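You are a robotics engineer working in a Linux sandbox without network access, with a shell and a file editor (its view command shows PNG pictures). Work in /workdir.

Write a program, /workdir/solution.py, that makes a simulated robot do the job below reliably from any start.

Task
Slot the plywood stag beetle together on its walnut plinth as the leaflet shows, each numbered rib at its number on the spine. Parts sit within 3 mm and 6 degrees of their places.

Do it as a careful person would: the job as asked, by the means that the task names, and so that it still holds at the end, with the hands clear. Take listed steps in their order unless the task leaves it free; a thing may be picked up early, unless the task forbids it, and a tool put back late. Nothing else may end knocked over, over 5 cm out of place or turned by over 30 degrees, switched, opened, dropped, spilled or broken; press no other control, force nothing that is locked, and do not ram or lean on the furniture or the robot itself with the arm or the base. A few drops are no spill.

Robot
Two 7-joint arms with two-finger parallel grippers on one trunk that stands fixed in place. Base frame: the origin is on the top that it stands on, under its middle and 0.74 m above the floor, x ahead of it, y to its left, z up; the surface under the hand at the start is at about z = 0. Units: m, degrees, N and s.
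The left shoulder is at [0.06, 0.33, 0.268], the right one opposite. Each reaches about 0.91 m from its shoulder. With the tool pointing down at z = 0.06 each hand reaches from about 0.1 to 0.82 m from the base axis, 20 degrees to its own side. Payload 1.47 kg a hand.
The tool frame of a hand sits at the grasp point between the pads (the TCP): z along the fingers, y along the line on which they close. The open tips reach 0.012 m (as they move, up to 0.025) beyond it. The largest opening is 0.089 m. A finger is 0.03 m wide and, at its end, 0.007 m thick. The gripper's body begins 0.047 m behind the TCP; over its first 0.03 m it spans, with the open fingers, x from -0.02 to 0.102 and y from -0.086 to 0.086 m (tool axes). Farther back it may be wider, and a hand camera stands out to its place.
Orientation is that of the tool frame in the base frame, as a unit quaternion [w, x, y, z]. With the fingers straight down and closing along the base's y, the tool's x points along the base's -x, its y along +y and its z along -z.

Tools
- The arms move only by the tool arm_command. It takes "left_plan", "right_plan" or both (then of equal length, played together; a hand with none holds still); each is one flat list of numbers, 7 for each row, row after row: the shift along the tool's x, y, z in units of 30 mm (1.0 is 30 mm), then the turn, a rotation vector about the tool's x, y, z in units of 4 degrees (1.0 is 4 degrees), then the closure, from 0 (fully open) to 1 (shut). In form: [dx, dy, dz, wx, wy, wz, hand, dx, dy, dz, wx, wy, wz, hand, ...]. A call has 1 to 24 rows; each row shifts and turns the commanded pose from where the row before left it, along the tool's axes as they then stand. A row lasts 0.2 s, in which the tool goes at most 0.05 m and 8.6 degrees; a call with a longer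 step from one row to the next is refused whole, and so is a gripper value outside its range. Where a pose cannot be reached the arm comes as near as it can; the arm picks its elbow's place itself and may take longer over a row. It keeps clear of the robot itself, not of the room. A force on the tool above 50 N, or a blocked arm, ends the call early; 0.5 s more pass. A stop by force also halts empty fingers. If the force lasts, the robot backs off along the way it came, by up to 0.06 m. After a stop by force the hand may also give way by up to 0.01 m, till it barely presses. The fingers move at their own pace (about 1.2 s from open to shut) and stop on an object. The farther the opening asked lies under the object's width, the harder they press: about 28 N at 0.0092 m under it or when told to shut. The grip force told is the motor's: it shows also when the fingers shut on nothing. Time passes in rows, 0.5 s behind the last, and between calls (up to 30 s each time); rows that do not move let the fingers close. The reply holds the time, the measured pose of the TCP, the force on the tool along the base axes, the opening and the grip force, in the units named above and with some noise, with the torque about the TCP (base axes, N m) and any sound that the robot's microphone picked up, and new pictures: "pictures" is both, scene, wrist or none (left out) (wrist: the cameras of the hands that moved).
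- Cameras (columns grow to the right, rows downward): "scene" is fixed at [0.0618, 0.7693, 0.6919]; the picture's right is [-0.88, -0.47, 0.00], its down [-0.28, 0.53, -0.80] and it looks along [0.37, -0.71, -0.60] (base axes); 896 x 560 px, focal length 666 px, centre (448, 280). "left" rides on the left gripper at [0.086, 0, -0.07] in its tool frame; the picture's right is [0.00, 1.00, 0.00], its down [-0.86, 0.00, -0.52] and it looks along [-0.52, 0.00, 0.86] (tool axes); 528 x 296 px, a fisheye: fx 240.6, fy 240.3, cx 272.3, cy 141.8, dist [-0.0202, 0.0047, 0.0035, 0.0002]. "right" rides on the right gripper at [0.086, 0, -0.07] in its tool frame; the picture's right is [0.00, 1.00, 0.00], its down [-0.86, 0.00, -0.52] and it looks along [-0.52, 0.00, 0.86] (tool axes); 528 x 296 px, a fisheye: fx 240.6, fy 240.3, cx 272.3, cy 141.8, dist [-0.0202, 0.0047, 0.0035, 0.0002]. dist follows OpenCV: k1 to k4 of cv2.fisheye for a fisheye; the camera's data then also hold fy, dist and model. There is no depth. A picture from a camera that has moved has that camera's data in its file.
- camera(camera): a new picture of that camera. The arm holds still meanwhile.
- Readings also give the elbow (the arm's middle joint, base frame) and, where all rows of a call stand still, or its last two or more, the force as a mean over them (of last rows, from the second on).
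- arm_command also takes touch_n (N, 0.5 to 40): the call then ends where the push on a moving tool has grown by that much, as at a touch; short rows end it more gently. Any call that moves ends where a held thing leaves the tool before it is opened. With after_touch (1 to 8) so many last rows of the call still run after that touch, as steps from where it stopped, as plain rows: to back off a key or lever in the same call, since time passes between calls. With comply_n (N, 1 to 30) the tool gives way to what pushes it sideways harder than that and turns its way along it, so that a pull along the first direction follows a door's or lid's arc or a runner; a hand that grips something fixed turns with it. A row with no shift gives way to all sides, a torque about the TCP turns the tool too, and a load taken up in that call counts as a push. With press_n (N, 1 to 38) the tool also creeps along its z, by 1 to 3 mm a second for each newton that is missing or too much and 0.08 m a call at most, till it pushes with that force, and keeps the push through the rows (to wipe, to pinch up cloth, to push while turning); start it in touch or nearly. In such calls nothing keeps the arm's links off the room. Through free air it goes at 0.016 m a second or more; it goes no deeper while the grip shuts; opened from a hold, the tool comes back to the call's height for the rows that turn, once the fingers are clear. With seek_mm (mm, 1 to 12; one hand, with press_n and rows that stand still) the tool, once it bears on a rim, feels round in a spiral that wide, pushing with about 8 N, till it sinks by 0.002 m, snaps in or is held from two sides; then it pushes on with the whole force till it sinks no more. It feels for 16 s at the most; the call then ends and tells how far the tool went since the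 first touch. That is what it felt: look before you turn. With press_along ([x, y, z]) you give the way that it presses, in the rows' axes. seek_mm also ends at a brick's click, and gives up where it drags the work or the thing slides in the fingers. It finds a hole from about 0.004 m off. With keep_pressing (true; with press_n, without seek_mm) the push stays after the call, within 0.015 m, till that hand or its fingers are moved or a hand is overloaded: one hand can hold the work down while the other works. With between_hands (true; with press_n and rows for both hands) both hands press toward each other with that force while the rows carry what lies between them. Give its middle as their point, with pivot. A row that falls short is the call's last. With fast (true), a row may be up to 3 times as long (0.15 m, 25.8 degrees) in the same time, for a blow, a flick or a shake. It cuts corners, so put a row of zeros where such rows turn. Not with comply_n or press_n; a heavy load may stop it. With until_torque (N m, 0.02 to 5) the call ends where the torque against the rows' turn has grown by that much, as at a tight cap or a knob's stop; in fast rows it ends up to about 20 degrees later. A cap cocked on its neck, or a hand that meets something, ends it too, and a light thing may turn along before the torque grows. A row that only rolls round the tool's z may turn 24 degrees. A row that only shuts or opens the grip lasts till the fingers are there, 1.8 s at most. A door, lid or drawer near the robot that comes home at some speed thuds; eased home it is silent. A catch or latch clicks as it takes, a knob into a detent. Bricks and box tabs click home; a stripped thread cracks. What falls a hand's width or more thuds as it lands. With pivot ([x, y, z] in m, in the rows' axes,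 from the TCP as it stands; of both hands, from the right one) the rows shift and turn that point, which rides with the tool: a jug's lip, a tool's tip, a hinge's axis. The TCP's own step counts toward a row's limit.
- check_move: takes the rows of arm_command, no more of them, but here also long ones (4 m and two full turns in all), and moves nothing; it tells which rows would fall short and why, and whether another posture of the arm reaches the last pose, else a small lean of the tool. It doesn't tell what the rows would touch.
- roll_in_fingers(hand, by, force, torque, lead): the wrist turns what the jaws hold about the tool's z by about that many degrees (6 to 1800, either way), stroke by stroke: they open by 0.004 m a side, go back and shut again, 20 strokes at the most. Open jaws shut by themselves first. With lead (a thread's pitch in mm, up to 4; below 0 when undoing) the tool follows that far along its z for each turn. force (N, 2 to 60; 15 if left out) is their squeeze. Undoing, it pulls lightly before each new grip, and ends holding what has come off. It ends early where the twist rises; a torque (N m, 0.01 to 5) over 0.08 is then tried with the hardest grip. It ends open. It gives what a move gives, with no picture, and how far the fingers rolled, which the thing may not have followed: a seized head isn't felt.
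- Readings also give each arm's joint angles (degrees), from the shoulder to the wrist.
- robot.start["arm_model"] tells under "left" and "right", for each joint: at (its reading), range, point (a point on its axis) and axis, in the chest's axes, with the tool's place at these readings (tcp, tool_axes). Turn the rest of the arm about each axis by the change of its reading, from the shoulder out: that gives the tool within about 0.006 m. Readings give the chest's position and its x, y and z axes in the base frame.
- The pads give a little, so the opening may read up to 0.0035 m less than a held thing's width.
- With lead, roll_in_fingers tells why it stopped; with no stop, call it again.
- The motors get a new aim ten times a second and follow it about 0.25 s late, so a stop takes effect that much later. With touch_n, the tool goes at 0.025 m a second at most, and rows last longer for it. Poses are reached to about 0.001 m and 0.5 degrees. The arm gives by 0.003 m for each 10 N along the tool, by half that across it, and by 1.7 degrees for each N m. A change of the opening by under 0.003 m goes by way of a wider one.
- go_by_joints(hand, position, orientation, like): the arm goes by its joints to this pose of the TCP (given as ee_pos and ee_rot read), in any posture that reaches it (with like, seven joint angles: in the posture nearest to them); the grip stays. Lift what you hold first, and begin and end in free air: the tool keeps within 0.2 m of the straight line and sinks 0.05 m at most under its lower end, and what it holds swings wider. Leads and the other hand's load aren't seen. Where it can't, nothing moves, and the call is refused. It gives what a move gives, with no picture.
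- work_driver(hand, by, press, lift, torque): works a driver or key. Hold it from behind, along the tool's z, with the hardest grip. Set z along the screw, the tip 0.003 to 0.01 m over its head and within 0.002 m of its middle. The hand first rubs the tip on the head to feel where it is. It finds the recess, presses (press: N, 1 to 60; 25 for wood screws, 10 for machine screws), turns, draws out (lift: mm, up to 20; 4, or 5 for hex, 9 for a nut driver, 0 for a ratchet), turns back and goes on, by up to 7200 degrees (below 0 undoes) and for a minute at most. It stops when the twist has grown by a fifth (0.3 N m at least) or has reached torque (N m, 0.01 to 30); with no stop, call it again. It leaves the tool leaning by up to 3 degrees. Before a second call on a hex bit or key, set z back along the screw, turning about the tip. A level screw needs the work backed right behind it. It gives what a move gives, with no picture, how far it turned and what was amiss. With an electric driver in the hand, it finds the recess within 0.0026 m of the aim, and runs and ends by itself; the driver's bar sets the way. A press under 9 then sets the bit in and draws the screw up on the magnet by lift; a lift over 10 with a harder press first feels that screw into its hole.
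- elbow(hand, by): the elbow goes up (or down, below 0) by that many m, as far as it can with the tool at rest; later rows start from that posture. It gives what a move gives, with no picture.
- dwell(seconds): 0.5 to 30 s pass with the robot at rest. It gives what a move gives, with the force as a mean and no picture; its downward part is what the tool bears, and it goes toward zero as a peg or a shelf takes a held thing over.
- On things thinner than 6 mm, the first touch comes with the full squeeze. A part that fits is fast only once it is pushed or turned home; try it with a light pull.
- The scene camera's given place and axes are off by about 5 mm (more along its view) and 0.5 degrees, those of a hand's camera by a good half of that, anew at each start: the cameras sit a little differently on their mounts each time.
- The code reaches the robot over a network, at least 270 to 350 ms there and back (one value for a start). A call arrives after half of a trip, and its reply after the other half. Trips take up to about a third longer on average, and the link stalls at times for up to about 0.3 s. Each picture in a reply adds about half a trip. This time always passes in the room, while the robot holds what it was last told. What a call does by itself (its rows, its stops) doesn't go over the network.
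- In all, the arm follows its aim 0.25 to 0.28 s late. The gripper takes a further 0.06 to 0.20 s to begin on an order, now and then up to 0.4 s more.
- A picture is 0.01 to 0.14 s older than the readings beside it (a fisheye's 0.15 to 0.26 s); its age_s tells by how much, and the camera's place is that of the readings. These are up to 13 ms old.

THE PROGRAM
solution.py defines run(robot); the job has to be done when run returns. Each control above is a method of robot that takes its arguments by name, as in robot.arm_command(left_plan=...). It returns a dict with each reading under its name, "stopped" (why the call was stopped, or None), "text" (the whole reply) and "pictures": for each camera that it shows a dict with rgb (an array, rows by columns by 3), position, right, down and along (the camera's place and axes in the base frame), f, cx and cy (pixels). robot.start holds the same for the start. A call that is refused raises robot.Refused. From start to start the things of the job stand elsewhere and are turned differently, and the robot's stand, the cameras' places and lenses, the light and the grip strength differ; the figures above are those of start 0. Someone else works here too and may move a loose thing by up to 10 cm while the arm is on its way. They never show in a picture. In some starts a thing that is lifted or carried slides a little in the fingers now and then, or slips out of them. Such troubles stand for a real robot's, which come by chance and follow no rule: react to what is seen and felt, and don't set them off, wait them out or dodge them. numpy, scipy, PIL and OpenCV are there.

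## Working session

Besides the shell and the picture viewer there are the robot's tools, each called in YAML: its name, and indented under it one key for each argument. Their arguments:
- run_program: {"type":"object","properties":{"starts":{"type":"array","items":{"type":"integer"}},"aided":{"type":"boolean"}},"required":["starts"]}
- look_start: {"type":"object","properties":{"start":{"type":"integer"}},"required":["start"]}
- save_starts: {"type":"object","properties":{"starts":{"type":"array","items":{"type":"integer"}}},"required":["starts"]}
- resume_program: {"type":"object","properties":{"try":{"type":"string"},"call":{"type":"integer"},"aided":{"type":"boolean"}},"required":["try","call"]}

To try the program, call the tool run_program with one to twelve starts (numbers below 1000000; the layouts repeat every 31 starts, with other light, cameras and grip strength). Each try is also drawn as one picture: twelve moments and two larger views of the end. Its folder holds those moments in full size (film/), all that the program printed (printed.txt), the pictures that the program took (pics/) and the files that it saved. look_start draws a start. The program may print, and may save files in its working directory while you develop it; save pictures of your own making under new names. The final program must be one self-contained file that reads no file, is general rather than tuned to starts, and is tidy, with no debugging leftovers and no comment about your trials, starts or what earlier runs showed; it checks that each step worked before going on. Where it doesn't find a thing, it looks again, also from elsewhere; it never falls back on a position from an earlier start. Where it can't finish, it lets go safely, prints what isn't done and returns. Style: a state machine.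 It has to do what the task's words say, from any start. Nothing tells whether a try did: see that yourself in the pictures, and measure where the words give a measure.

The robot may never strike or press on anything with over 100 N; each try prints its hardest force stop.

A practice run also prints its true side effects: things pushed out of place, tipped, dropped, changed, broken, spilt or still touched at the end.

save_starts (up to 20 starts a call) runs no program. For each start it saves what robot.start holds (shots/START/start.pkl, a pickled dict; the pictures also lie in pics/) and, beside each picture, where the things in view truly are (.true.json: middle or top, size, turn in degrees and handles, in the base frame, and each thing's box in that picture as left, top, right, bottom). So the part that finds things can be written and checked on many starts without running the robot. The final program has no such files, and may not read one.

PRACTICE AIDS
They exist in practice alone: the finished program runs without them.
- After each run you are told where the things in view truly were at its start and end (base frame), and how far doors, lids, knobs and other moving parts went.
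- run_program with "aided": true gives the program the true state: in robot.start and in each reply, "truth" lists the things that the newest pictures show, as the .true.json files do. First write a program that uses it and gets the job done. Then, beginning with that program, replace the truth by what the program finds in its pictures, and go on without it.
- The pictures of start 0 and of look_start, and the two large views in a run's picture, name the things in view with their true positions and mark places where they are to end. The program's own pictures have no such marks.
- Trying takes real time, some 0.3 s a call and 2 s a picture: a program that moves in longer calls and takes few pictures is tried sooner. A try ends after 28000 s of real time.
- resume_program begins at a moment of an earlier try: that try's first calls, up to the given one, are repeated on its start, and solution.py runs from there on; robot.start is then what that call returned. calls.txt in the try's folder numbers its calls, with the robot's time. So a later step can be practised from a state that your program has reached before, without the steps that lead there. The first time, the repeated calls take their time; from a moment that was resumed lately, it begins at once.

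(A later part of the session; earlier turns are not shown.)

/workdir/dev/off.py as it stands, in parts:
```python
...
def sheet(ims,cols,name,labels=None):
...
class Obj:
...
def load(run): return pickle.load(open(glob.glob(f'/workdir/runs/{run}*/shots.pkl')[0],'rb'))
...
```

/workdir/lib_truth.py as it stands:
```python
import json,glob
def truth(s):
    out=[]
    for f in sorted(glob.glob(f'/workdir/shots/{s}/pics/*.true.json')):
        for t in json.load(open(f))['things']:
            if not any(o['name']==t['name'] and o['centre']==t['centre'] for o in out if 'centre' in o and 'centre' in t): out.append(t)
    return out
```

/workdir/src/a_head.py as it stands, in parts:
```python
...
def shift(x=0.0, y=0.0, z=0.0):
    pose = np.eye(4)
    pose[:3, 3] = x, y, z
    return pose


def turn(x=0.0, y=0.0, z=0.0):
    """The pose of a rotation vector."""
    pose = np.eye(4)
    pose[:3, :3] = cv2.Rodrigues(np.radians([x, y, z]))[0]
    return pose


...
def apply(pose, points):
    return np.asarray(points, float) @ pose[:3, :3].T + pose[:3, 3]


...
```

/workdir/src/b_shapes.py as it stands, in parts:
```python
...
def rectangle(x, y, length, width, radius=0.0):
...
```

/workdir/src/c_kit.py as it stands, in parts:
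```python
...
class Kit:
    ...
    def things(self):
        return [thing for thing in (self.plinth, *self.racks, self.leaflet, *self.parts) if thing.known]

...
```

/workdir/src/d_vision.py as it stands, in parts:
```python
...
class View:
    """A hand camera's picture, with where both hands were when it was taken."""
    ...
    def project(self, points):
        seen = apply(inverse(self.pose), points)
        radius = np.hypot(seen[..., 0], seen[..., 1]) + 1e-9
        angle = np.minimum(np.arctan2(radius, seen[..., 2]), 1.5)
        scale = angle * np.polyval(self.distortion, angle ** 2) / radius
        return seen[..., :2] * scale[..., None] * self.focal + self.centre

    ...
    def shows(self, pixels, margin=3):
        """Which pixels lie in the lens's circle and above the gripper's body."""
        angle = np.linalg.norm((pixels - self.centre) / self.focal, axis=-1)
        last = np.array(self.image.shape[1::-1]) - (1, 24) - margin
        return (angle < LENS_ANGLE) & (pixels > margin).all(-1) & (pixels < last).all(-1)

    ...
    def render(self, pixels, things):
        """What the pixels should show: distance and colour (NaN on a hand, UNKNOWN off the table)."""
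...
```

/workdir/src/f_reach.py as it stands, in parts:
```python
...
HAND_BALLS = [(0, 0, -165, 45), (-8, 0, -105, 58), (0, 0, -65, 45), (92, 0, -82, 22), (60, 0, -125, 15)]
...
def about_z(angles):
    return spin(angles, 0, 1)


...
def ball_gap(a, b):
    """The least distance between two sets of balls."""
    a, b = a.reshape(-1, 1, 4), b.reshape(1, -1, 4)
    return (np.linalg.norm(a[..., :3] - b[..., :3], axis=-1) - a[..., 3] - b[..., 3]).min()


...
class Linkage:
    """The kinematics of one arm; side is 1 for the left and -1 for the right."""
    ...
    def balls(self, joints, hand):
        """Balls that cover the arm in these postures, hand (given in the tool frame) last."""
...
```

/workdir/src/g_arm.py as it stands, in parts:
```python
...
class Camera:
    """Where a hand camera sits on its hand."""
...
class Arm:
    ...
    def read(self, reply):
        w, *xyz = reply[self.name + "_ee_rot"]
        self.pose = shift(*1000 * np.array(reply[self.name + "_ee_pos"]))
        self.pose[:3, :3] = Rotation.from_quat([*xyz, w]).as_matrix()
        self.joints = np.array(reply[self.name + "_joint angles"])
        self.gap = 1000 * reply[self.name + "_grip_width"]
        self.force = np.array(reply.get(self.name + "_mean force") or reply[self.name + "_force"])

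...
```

```bash
cd /workdir && ls -la --time-style=full-iso runs/012_start0 runs/012_start30 | head -40; for s in 1 11 14 17 24 7; do echo == $s; cat runs/012_start$s/log.txt | cut -c1-330 | tail -9; cat runs/012_start$s/printed.txt | tail -3; done
```

```text
runs/012_start0:
total 6636
drwxr-xr-x  4 agent agent    4096 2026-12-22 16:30:08.155340251 +0000 .
drwxr-xr-x 24 agent agent    4096 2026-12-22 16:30:05.879340155 +0000 ..
-rw-r--r--  1 agent agent     574 1970-01-01 00:00:00.000000000 +0000 calls.txt
drwxr-xr-x  2 agent agent    4096 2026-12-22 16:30:08.143340250 +0000 film
-rw-r--r--  1 agent agent 1520243 1970-01-01 00:00:00.000000000 +0000 film.png
-rw-r--r--  1 agent agent    3086 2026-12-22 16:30:00.479339927 +0000 log.txt
drwxr-xr-x  2 agent agent    4096 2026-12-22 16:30:00.472883599 +0000 pics
-rw-r--r--  1 agent agent       0 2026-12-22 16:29:16.077841935 +0000 printed.txt
-rw-r--r--  1 agent agent   46560 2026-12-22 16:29:15.765323392 +0000 solution.py
-rw-r--r--  1 agent agent 5194692 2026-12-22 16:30:00.487339927 +0000 views.pkl

runs/012_start30:
total 6092
drwxr-xr-x  4 agent agent    4096 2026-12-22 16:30:23.283340889 +0000 .
drwxr-xr-x 24 agent agent    4096 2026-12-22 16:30:05.879340155 +0000 ..
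-rw-r--r--  1 agent agent     506 1970-01-01 00:00:00.000000000 +0000 calls.txt
drwxr-xr-x  2 agent agent    4096 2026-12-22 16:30:23.259340888 +0000 film
-rw-r--r--  1 agent agent 1433570 1970-01-01 00:00:00.000000000 +0000 film.png
-rw-r--r--  1 agent agent    2726 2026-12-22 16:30:17.495340645 +0000 log.txt
drwxr-xr-x  2 agent agent    4096 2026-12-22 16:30:17.489485750 +0000 pics
-rw-r--r--  1 agent agent      42 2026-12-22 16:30:06.851340196 +0000 printed.txt
-rw-r--r--  1 agent agent   46560 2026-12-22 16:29:37.584992728 +0000 solution.py
-rw-r--r--  1 agent agent 4722773 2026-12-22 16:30:17.499775237 +0000 views.pkl
== 1
   #15 t=34 r r1 {'pictures': 'wrist'} at [286.8 142.9 118.3] err [ 0.2 -0.1  0.2] F [-0.2  0.3  0. ] gap 88.6 
   #16 t=37 r go  at [299.7 200.4 149.8] err [-0.3  0.5 -0. ] F [-0.1  0.2  0.2] gap 88.6 [ 67.  31.   3.  86. -12.  70. -48.]
   #17 t=38 r r1 {'pictures': 'wrist'} at [300.  199.9 149.9] err [ 0.  -0.   0.1] F [ 0.1 -0.1  0.1] gap 88.6 
   #18 t=40 r r4  at [300.8 200.7 250.1] err [0.8 0.8 0.1] F [ 0.4 -0.3  0.8] gap 88.6 
   #19 t=43 r go  at [ 381.9 -258.5  250. ] err [-0.1 -0.8  0. ] F [ 0.  -0.4  0.2] gap 88.6 [ 12. -28.   1. 140.   0.  68. -26.]
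   #20 t=46 r go  at [ 258.4 -527.7  330. ] err [0.4 0.3 0. ] F [ 0.2  0.  -0.2] gap 88.6 [-43. -39.  -1. 134.  -1.  85.   1.]
   #21 t=48 l go  at [316.9 138.7 149.8] err [-0.2 -0.1 -0. ] F [-0.2  0.  -0.2] gap 88.8 [ 42. -17.   0. 147. -11.  58. -43.]
   #22 t=50 l r1 {'pictures': 'wrist'} at [317.  138.6 149.9] err [-0.1 -0.2  0.1] F [0.1 0.  0.2] gap 88.8 
   REFUSED go_by_joints it found no way there; nothing moved {'hand': 'left', 'position': [0.2913912009224987, 0.20543199702300696, 0.11808952196144291], 'orientation': [0.06794183879622252, 0.889671180575979, -0.42896788760945775, 0.14091007200839584], 'like': [-0.4703470743491644, -53.77802694947428, 33.10426105309101, 176.906
Refused: it found no way there; nothing moved
== 11
   #10 t=23 r go  at [ 212.5 -450.2  321.5] err [ 0.  -0.2 -0. ] F [0.4 0.1 0.8] gap 88.7 [-73. -78.  -2. 157.  27.  91. -71.]
   #11 t=24 r r1 {'pictures': 'wrist'} at [ 212.6 -450.2  321.5] err [ 0.1 -0.2 -0. ] F [ 0.3  0.  -0. ] gap 88.7 
   #12 t=27 r go  at [ 389.  -361.1  250. ] err [0.5 0.4 0. ] F [-0.1 -0.3  0.6] gap 88.7 [ -8. -28.   2. 140.   1.  68. -10.]
   #13 t=31 r go  at [291.  244.2 249.5] err [ 0.3 -1.  -0.5] F [ 0.8 -0.6  0.6] gap 88.7 [64. 38.  1. 59.  9. 90. 53.]
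   #14 t=33 r r5  at [291.2 245.  149.7] err [ 0.5 -0.2 -0.1] F [-0.4 -0.5 -0.2] gap 88.7 
   #15 t=34 r r1 {'pictures': 'wrist'} at [291.2 244.9 149.6] err [ 0.5 -0.3 -0.2] F [ 0.1 -0.  -0.1] gap 88.7 
   #16 t=37 r go  at [244.5 198.9 118.3] err [0.5 0.3 0.2] F [ 0.3  0.2 -0.9] gap 88.7 [ 71.  15.   0. 124.  -0.  23.   0.]
   #17 t=38 r r1 {'pictures': 'wrist'} at [244.2 198.8 119. ] err [0.2 0.2 0.9] F [-0.   0.2  0.2] gap 88.7 
   REFUSED go_by_joints it found no way there; nothing moved {'hand': 'right', 'position': [0.23626923749301193, 0.26416362472363897, 0.14981504354542904], 'orientation': [0.09504605782641408, 0.4138963452483232, 0.9043028340976178, -0.043502258846583465], 'like': [77.76857874546947, 39.66180392351097, -1.1665487619581998, 72.74
Refused: it found no way there; nothing moved
== 14
   #17 t=39 r r1 {'pictures': 'wrist'} at [298.2 245.1 150.2] err [ 0.2 -0.2  0.4] F [0.1 0.3 0.2] gap 88.9 
   #18 t=40 r r4  at [297.4 245.8 250.5] err [-0.6  0.5  0.5] F [ 0.4 -0.6 -0.3] gap 88.9 
   #19 t=43 r go  at [ 381.  -254.6  249.5] err [-0.2 -0.3 -0.5] F [ 0.1  0.5 -0.5] gap 88.9 [ 15. -28.  -1. 140.  -0.  68. -26.]
   #20 t=46 r go  at [ 258.  -528.1  330.2] err [ 0.  -0.1  0.2] F [-0.6  0.9  0.1] gap 88.9 [-44. -39.  -1. 134.  -0.  85.   1.]
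   #21 t=48 l go  at [320.3 185.1 148.9] err [-0.4  0.1 -0.9] F [ 0.1 -0.1  0.3] gap 89.0 [ 35. -22.  -0. 151. -11.  59. -42.]
   #22 t=49 l r1 {'pictures': 'wrist'} at [320.7 184.9 149.3] err [-0.  -0.1 -0.5] F [ 0.1  0.3 -0.2] gap 89.0 
   #23 t=52 l go  at [343.4 237.8 150.4] err [-0.3  0.   0.6] F [0.  0.  0.3] gap 89.0 [ 12. -22.  -0. 151.  10.  59.  43.]
   #24 t=53 l r1 {'pictures': 'wrist'} at [343.3 237.7 150.3] err [-0.4 -0.1  0.5] F [0.1 0.  0.2] gap 89.0 
   REFUSED go_by_joints it found no way there; nothing moved {'hand': 'left', 'position': [0.14494277579728124, 0.2174929917421146, 0.10066592088808951], 'orientation': [-0.022624100235194098, 0.9709477554413933, -0.21525393508649948, -0.10205072131859277], 'like': [16.683873357313356, -65.56427042144925, 36.467270291001974, 176
Refused: it found no way there; nothing moved
== 17
   #16 t=37 r r1 {'pictures': 'wrist'} at [280.9 142.9 118.2] err [-0.   0.2  0.1] F [-0.1  0.1 -0. ] gap 88.9 
   #17 t=40 r go  at [294.4 200.4 150.6] err [0.7 0.6 0.8] F [-0.3 -0.8 -0.2] gap 88.9 [ 67.  31.   3.  87. -12.  70. -48.]
   #18 t=41 r r1 {'pictures': 'wrist'} at [294.5 200.1 150.5] err [0.8 0.3 0.7] F [-0.3  0.1 -0. ] gap 88.9 
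   #19 t=43 r r4  at [294.  199.8 249.7] err [ 0.3  0.  -0.3] F [ 0.5  0.1 -0.2] gap 88.9 
   #20 t=46 r go  at [ 381.5 -256.9  250.8] err [-0.2 -0.6  0.8] F [ 0.7 -0.3 -0.3] gap 88.9 [ 14. -28.  -1. 140.  -0.  69. -25.]
   #21 t=48 r go  at [ 257.5 -527.5  330.7] err [-0.5  0.5  0.7] F [-0.4  0.3 -0.3] gap 88.9 [-44. -39.  -1. 134.  -0.  85.   1.]
   #22 t=51 l go  at [310.9 138.7 150. ] err [ 0.1 -0.1  0.2] F [-0.2 -1.2 -0.2] gap 88.6 [ 41. -18.   2. 148. -10.  59. -43.]
   #23 t=52 l r1 {'pictures': 'wrist'} at [310.8 138.6 149.9] err [ 0.  -0.2  0.1] F [ 0.  -0.  -0.3] gap 88.6 
   REFUSED go_by_joints it found no way there; nothing moved {'hand': 'left', 'position': [0.2857448866882921, 0.20571046778498578, 0.11808952196144291], 'orientation': [0.06868315660850276, 0.8873991982988286, -0.4336483840695976, 0.14055022536700207], 'like': [-5.868598173163614, -59.3099819246373, 39.45741465135918, 176.98591
Refused: it found no way there; nothing moved
== 24
   #9 t=21 r go  at [ 212.7 -449.8  321.5] err [ 0.2  0.2 -0. ] F [-0.6  0.1  0. ] gap 88.8 [-73. -78.  -2. 157.  28.  91. -71.]
   #10 t=22 r r1 {'pictures': 'wrist'} at [ 212.7 -449.9  321.5] err [ 0.2  0.1 -0. ] F [ 0.1 -0.1 -0. ] gap 88.8 
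   #11 t=26 r go  at [ 388.5 -355.7  249.9] err [-0.5 -0.5 -0.1] F [ 0.2  1.  -0.2] gap 88.8 [ -6. -28.   2. 140.   1.  68. -51.]
   #12 t=29 r go  at [278.  225.6 250.1] err [ 0.9 -0.7  0.1] F [-0.6 -0.6  1.2] gap 88.8 [ 67.  12.  -1. 104.  10.  48. -29.]
   #13 t=32 r r6  at [277.2 225.9 119.2] err [ 0.1 -0.4  1.1] F [ 0.  -1.4  0.1] gap 88.8 
   #14 t=32 r r1 {'pictures': 'wrist'} at [277.2 225.9 119.2] err [ 0.1 -0.4  1.1] F [ 0.1 -0.   0. ] gap 88.8 
   #15 t=35 r go  at [255.5 294.7 150.1] err [-0.1  0.3  0.3] F [-0.2  0.  -0.2] gap 88.8 [ 76.  50.   0.  55. -10.  82. -52.]
   #16 t=36 r r1 {'pictures': 'wrist'} at [255.8 294.6 150.3] err [0.2 0.2 0.5] F [ 0.3 -0.  -0.2] gap 88.8 
   REFUSED go_by_joints it found no way there; nothing moved {'hand': 'left', 'position': [0.37006105082666607, 0.6928350808314863, 0.10066592088808951], 'orientation': [0.07582226829565519, 0.6845836973043757, 0.7214006943107095, -0.07195264598052581], 'like': [-54.25646354260353, 17.396690975255193, 1.698333831967509, 115.6092
Refused: it found no way there; nothing moved
== 7
   #13 t=31 r go  at [278.1 259.2 251. ] err [ 1.1 -0.6  1. ] F [-0.2  0.6  0.5] gap 88.6 [65. 36.  1. 62. 11. 85. 71.]
   #14 t=33 r r5  at [278.1 258.8 149.8] err [ 1.1 -1.  -0. ] F [0.8 0.  0.1] gap 88.6 
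   #15 t=35 r r1 {'pictures': 'wrist'} at [276.4 259.6 148.7] err [-0.6 -0.2 -1.1] F [0.1 0.1 0. ] gap 88.6 
   #16 t=38 r go  at [231.2 223.3 117.6] err [-0.2  0.1 -0.5] F [-0.4  1.3 -0.7] gap 88.6 [ 72.  18.   1. 119.  -1.  24.   0.]
   #17 t=39 r r1 {'pictures': 'wrist'} at [231.5 223.3 118. ] err [ 0.1  0.1 -0.1] F [0.4 0.1 0.3] gap 88.6 
   #18 t=40 r r5  at [231.1 222.4 162.5] err [ -0.3  -0.8 -87.5] F [ 0.4 -0.8  0.5] gap 88.6  right hand out of reach, approached as far as the arm can: row 2 (row 2: the arm would meet the other arm; short by 0.008 m and 0.0 degrees)
   #19 t=41 r r3  at [231.2 222.6 163.6] err [  0.1   0.2 -86.4] F [ 1.1 -0.1 -0.4] gap 88.6  right hand out of reach, approached as far as the arm can: row 1 (row 1: the arm would meet the other arm; short by 0.028 m and 0.0 degrees)
   #20 t=43 l go  at [149.4 495.7 100.8] err [ 0.1 -0.2  0.1] F [ 0.5  0.  -0.2] gap 88.7 [-71. -42.   1. 173.  10.  59.  32.]
   #21 t=44 l r1 {'pictures': 'wrist'} at [149.6 495.6 100.9] err [ 0.3 -0.3  0.2] F [-0.1 -0.4 -0.2] gap 88.7 
left 100.0 the right arm was stopped on its way
left 180.0 the left arm cannot look there
left -100.0 the right arm was stopped on its way
```

View /workdir/start0/pics/000_scene.png

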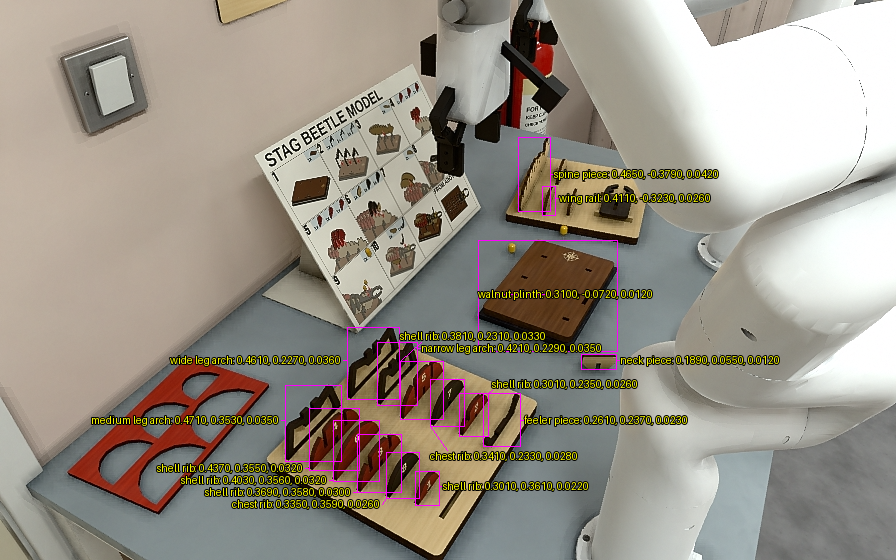

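```bash
cd /workdir && cat > dev/t6.py <<'EOF'
exec(open('/workdir/dev/off.py').read())
import re,ast
L={'l':Linkage(1),'r':Linkage(-1)}
for s in (0,1,4,5,7,11,14,17,21,24,27,30):
    q={}
    print('start',s)
    for l in open(f'runs/012_start{s}/log.txt'):
        ref='REFUSED' in l
        if ref:
            a=ast.literal_eval(l[l.index('{'):]); h=a['hand'][0]; j=np.array(a['like'])
        elif ' go ' in l:
            h=l.split()[2]; j=np.array([float(x) for x in re.findall(r'\[([^\]]*)\]',l)[-1].split()])
        else: continue
        old=q.get(h); q[h]=j
        if len(q)==2 and old is not None:
            o='l' if h=='r' else 'r'
            A=L[h].balls(np.linspace(old,j,10),HAND_BALLS);B=L[o].balls(q[o],HAND_BALLS)
            g=ball_gap(A[:,4:],B); 
            if ref or g<40 or j[3]>165: print('  ',h,'REF' if ref else '',j.round(),q[o].round(),'gap other %.0f end %.0f'%(g,ball_gap(A[-1,4:],B)),'self %.0f'%ball_gap(A[-1,11:],A[-1,:6]))
EOF
python dev/t6.py
```

```text
start 0
   r  [ 50. -30.   1. 170. -18.  24.  40.] [-44. -39.  -1. 134.  -1.  85.   1.] gap other 301 end 301 self 20
start 1
   l REF [ -0. -54.  33. 177.  51.  46. -62.] [-43. -39.  -1. 134.  -1.  85.   1.] gap other 321 end 321 self -16
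start 4
   r  [ 53. -36.  -2. 174. -20.  27.  41.] [-44. -39.  -1. 134.  -1.  85.   1.] gap other 310 end 310 self -1
start 5
start 7
   l  [-71. -42.   1. 173.  10.  59.  32.] [ 72.  18.   1. 119.  -1.  24.   0.] gap other 54 end 54 self 5
start 11
   r REF [ 78.  40.  -1.  73.  -9.  75. -51.] [-44. -39.  -1. 134.  -1.  85.   1.] gap other -0 end -0 self 354
start 14
   l REF [ 17. -66.  36. 177.  34.  80.  -6.] [-44. -39.  -1. 134.  -0.  85.   1.] gap other 340 end 344 self -16
start 17
   l REF [ -6. -59.  39. 177.  57.  53. -66.] [-44. -39.  -1. 134.  -0.  85.   1.] gap other 298 end 298 self -16
start 21
start 24
   r  [ 76.  50.   0.  55. -10.  82. -52.] [-44. -39.  -1. 134.  -1.  85.   0.] gap other 26 end 26 self 380
   l REF [-54.  17.   2. 116.   9.  56.  35.] [ 76.  50.   0.  55. -10.  82. -52.] gap other 2 end 2 self 248
start 27
   l  [-10. -40.  -1. 171.  -2.  60.  -6.] [-44. -39.  -1. 134.  -1.  85.   1.] gap other 347 end 347 self 15
start 30
   r  [ 89. -54. -33. 177. -51.  46.  62.] [-44. -39.  -1. 134.  -1.  85.   1.] gap other 299 end 300 self -16
```

View /workdir/runs/012_start24/film.png

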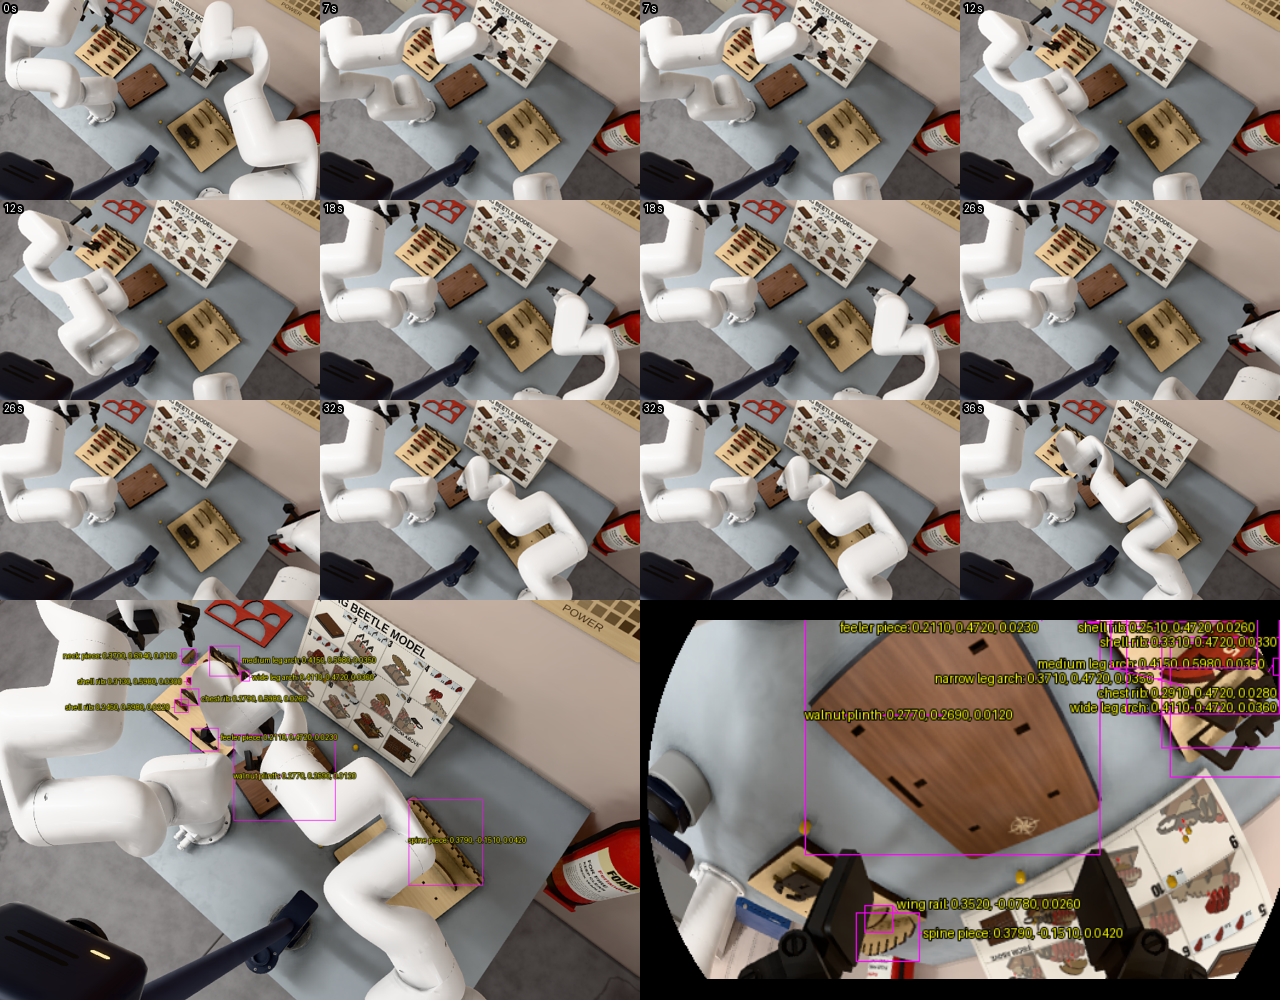

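```bash
cd /workdir && cat >> dev/off.py <<'EOF'
def views_of(run,start,calibrated=False):
    V=pickle.load(open(f'/workdir/runs/{run}_start{start}/views.pkl','rb')); cams={h:Camera() for h in('left','right')}; out=[]
    for d in V:
        v=View(Obj(pose=d['hands'][0][0],camera=cams[d['hand']],name=d['hand']),d['picture'],d['hands']); v.tag=d['tag']; v.rec=d; out.append(v)
    if calibrated:
        for h in cams: cams[h].local=V[-1]['cams'][h]
    return out,cams
def restore(kit,v):
    """the kit as believed when the view was taken"""
    N={t.name:t for t in (kit.plinth,*kit.racks,kit.leaflet,*kit.parts)}
    o='left' if v.arm.name=='right' else 'right'
    N[v.arm.name]=v.arm; N[o]=Obj(pose=v.hands[1][0],name=o)
    for n,(p,l) in v.rec['state'].items(): N[n].parent=N.get(p); N[n].local=l
    return N
EOF
cat > dev/t7.py <<'EOF'
exec(open('/workdir/dev/off.py').read())
ims=[];lab=[]
for s in (0,4,17,24):
    V,c=views_of('012',s)
    for v in V[:4]: ims.append(v.image); lab.append(s)
sheet(ims,4,'sv',lab)
EOF
python dev/t7.py
```

```text
(no output)
```

View /workdir/pics/sv.png

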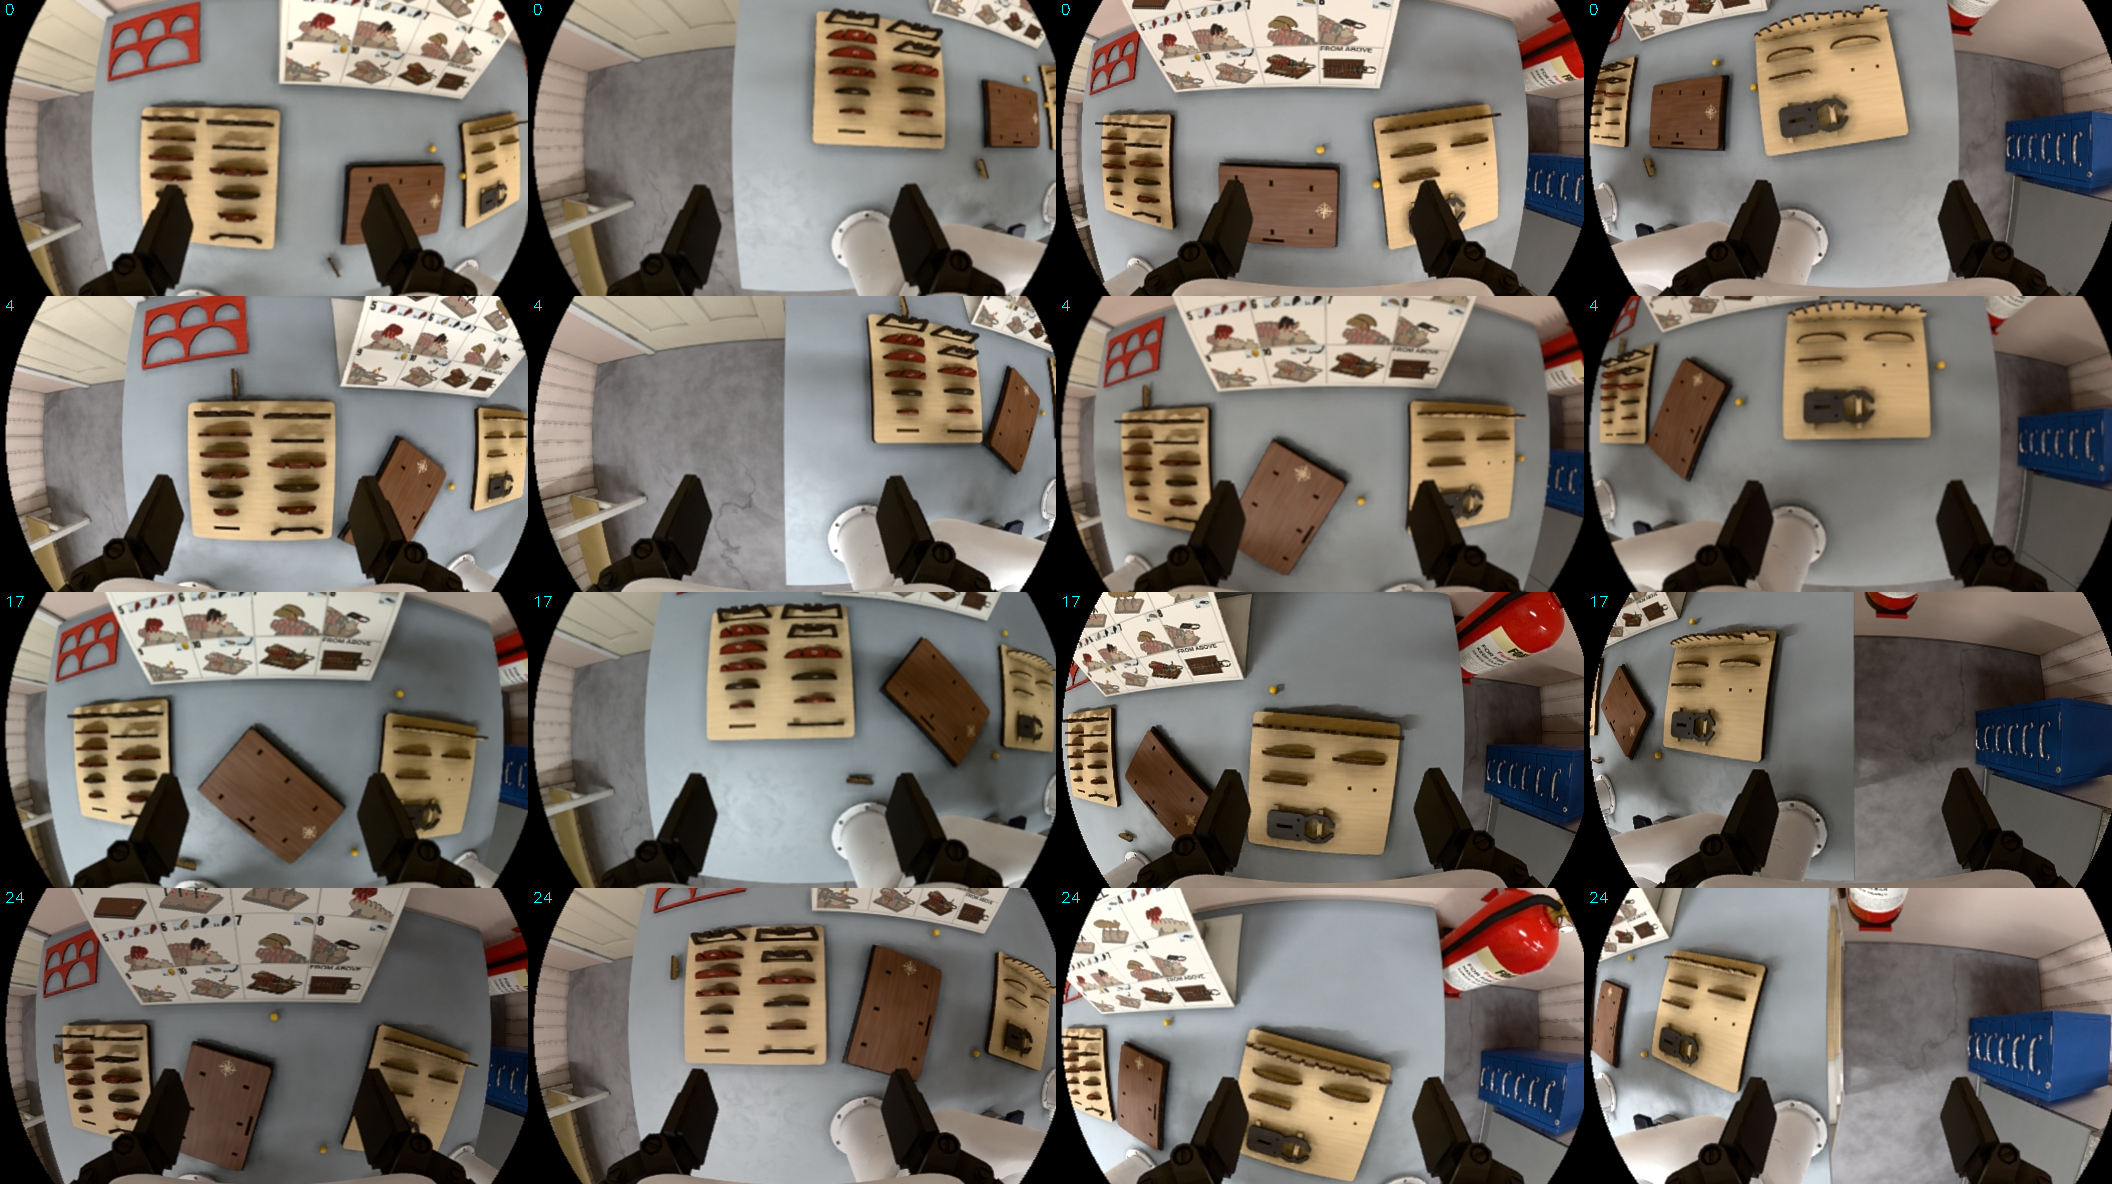

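```bash
cd /workdir && cat > src/e_survey.py <<'EOF'
# ---------------------------------------------------------------- finding things without a guess

CELL = 4
GRID = np.stack(np.meshgrid(np.arange(-160, 720, CELL), np.arange(-800, 840, CELL), indexing="ij"), -1).astype(float)


def tones(view):
    """Per pixel, as logarithms relative to the table: lightness, red over green, green over blue."""
    log = np.log(cv2.GaussianBlur(view.image, (3, 3), 0.7) + 6)
    tone = np.dstack([log[..., 1], log[..., 0] - log[..., 1], log[..., 1] - log[..., 2]])
    pixels = view.project(np.insert(GRID[65:170:3, 85:325:3], 2, 0, -1))
    column, row = pixels[view.shows(pixels)].astype(int).T
    table = tone[row, column]
    table = table[(table[:, 0] > 4.1) & (table[:, 1] + table[:, 2] < 0.12)]
    return np.moveaxis(tone - (np.median(table, axis=0) if len(table) else (5, -0.05, -0.03)), -1, 0)


def is_ply(light, red, yellow):
    return (red + yellow > 0.35) & (light > -0.15)


def is_walnut(light, red, yellow):
    return (red + yellow > 0.3) & (light < -0.2) & (light > -1.5) & (red > 0.22) & (red < 0.85)


def is_paper(light, red, yellow):
    return (red + yellow > 0.08) & (red + yellow < 0.35) & (light > 0.05)


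class Chart:
    """Views laid over a plan of the table."""

    def __init__(self, views):
        self.views = views
        self.tones = [tones(view) for view in views]
        self.clear = [self.background(view, []) for view in views]

    @staticmethod
    def background(view, things):
        """Which pixels show neither a hand nor one of the things."""
        height, width = view.image.shape[:2]
        pixels = np.stack(np.meshgrid(np.arange(0.5, width, 2), np.arange(0.5, height, 2)), -1)
        clear = view.shows(pixels) & np.isinf(view.render(pixels, things)[0])
        return cv2.erode(cv2.resize(clear.astype(np.uint8), (width, height)), np.ones((3, 3))) > 0

    def plan(self, kind, height):
        """For each cell at this height, the share of the views that show this kind of colour there."""
        votes, counts = 0, 0.1
        for view, tone, clear in zip(self.views, self.tones, self.clear):
            pixels = view.project(np.insert(GRID, 2, height, -1)).astype(np.float32)
            layers = np.dstack([kind(*tone) & clear, clear]).astype(np.float32)
            layers = cv2.remap(layers, pixels, None, cv2.INTER_LINEAR)
            votes, counts = votes + layers[..., 0], counts + layers[..., 1]
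        return (votes + 0.03) / counts

    def rectangles(self, kind, height, length, width, count):
        """The poses at which such a rectangle stands out best, each apart from the better ones."""
        plan, angles, scores = self.plan(kind, height), range(-90, 90, 5), []
        reach = math.ceil(math.hypot(length, width) / 2 / CELL) + 8
        offsets = CELL * np.stack(np.mgrid[-reach:reach + 1, -reach:reach + 1], -1)
        for angle in angles:
            outside = (np.abs(offsets @ about_z(angle)[:2, :2]) - (length / 2, width / 2)).max(-1)
            zones = outside < 0, (outside < 0) & (outside > -20), (outside > 0) & (outside < 20)
            kernel = sum(weight * zone / zone.sum() for weight, zone in zip((0.5, 0.5, -0.7), zones))
            scores.append(cv2.filter2D(plan, -1, kernel, borderType=cv2.BORDER_CONSTANT))
        best, angle = np.max(scores, axis=0), np.argmax(scores, axis=0)
        for _ in range(count):
            cell = np.unravel_index(best.argmax(), best.shape)
            best[np.linalg.norm(GRID - GRID[cell], axis=-1) < 0.7 * min(length, width)] = -1
            yield shift(*GRID[cell]) @ turn(z=angles[angle[cell]])

EOF
cat > dev/t7.py <<'EOF'
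exec(open('/workdir/dev/off.py').read())
from lib_truth import truth
ims=[];lab=[]
for s in (0,1,4,5,7,11,14,17,21,24,27,30):
    V,c=views_of('012',s); t=time.time()
    ch=Chart(V[:4]); t1=time.time()
    im=np.ascontiguousarray((np.dstack([ch.plan(is_walnut,24),ch.plan(is_ply,16),ch.plan(is_paper,0)])*255).astype(np.uint8))
    for kind,h,l,w,n in((is_walnut,24,220,146,1),(is_ply,16,260,250,2),(is_paper,0,60,434,1)):
        for P in ch.rectangles(kind,h,l,w,n):
            pts=(apply(P,np.insert(rectangle(0,0,l,w),2,0,1))[:,:2]-GRID[0,0])/CELL
            cv2.polylines(im,[pts[:,::-1].astype(np.int32)],True,(255,255,255),1)
    print(s,t1-t,time.time()-t1)
    ims.append(im[::-1,::-1]); lab.append(s)
sheet(ims,4,'sv',lab)
EOF
python dev/t7.py
```

```text
0 0.3710505962371826 0.7336926460266113
1 0.35608887672424316 0.6463565826416016
4 0.3391571044921875 0.6360948085784912
5 0.34497690200805664 0.6408898830413818
7 0.34250497817993164 0.6640529632568359
11 0.35072803497314453 0.6528396606445312
14 0.3488602638244629 0.6377947330474854
17 0.34625911712646484 0.6646039485931396
21 0.36145973205566406 0.698631763458252
24 0.3509047031402588 0.6347763538360596
27 0.3523447513580322 0.6954514980316162
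30 0.3623971939086914 0.6939496994018555
```

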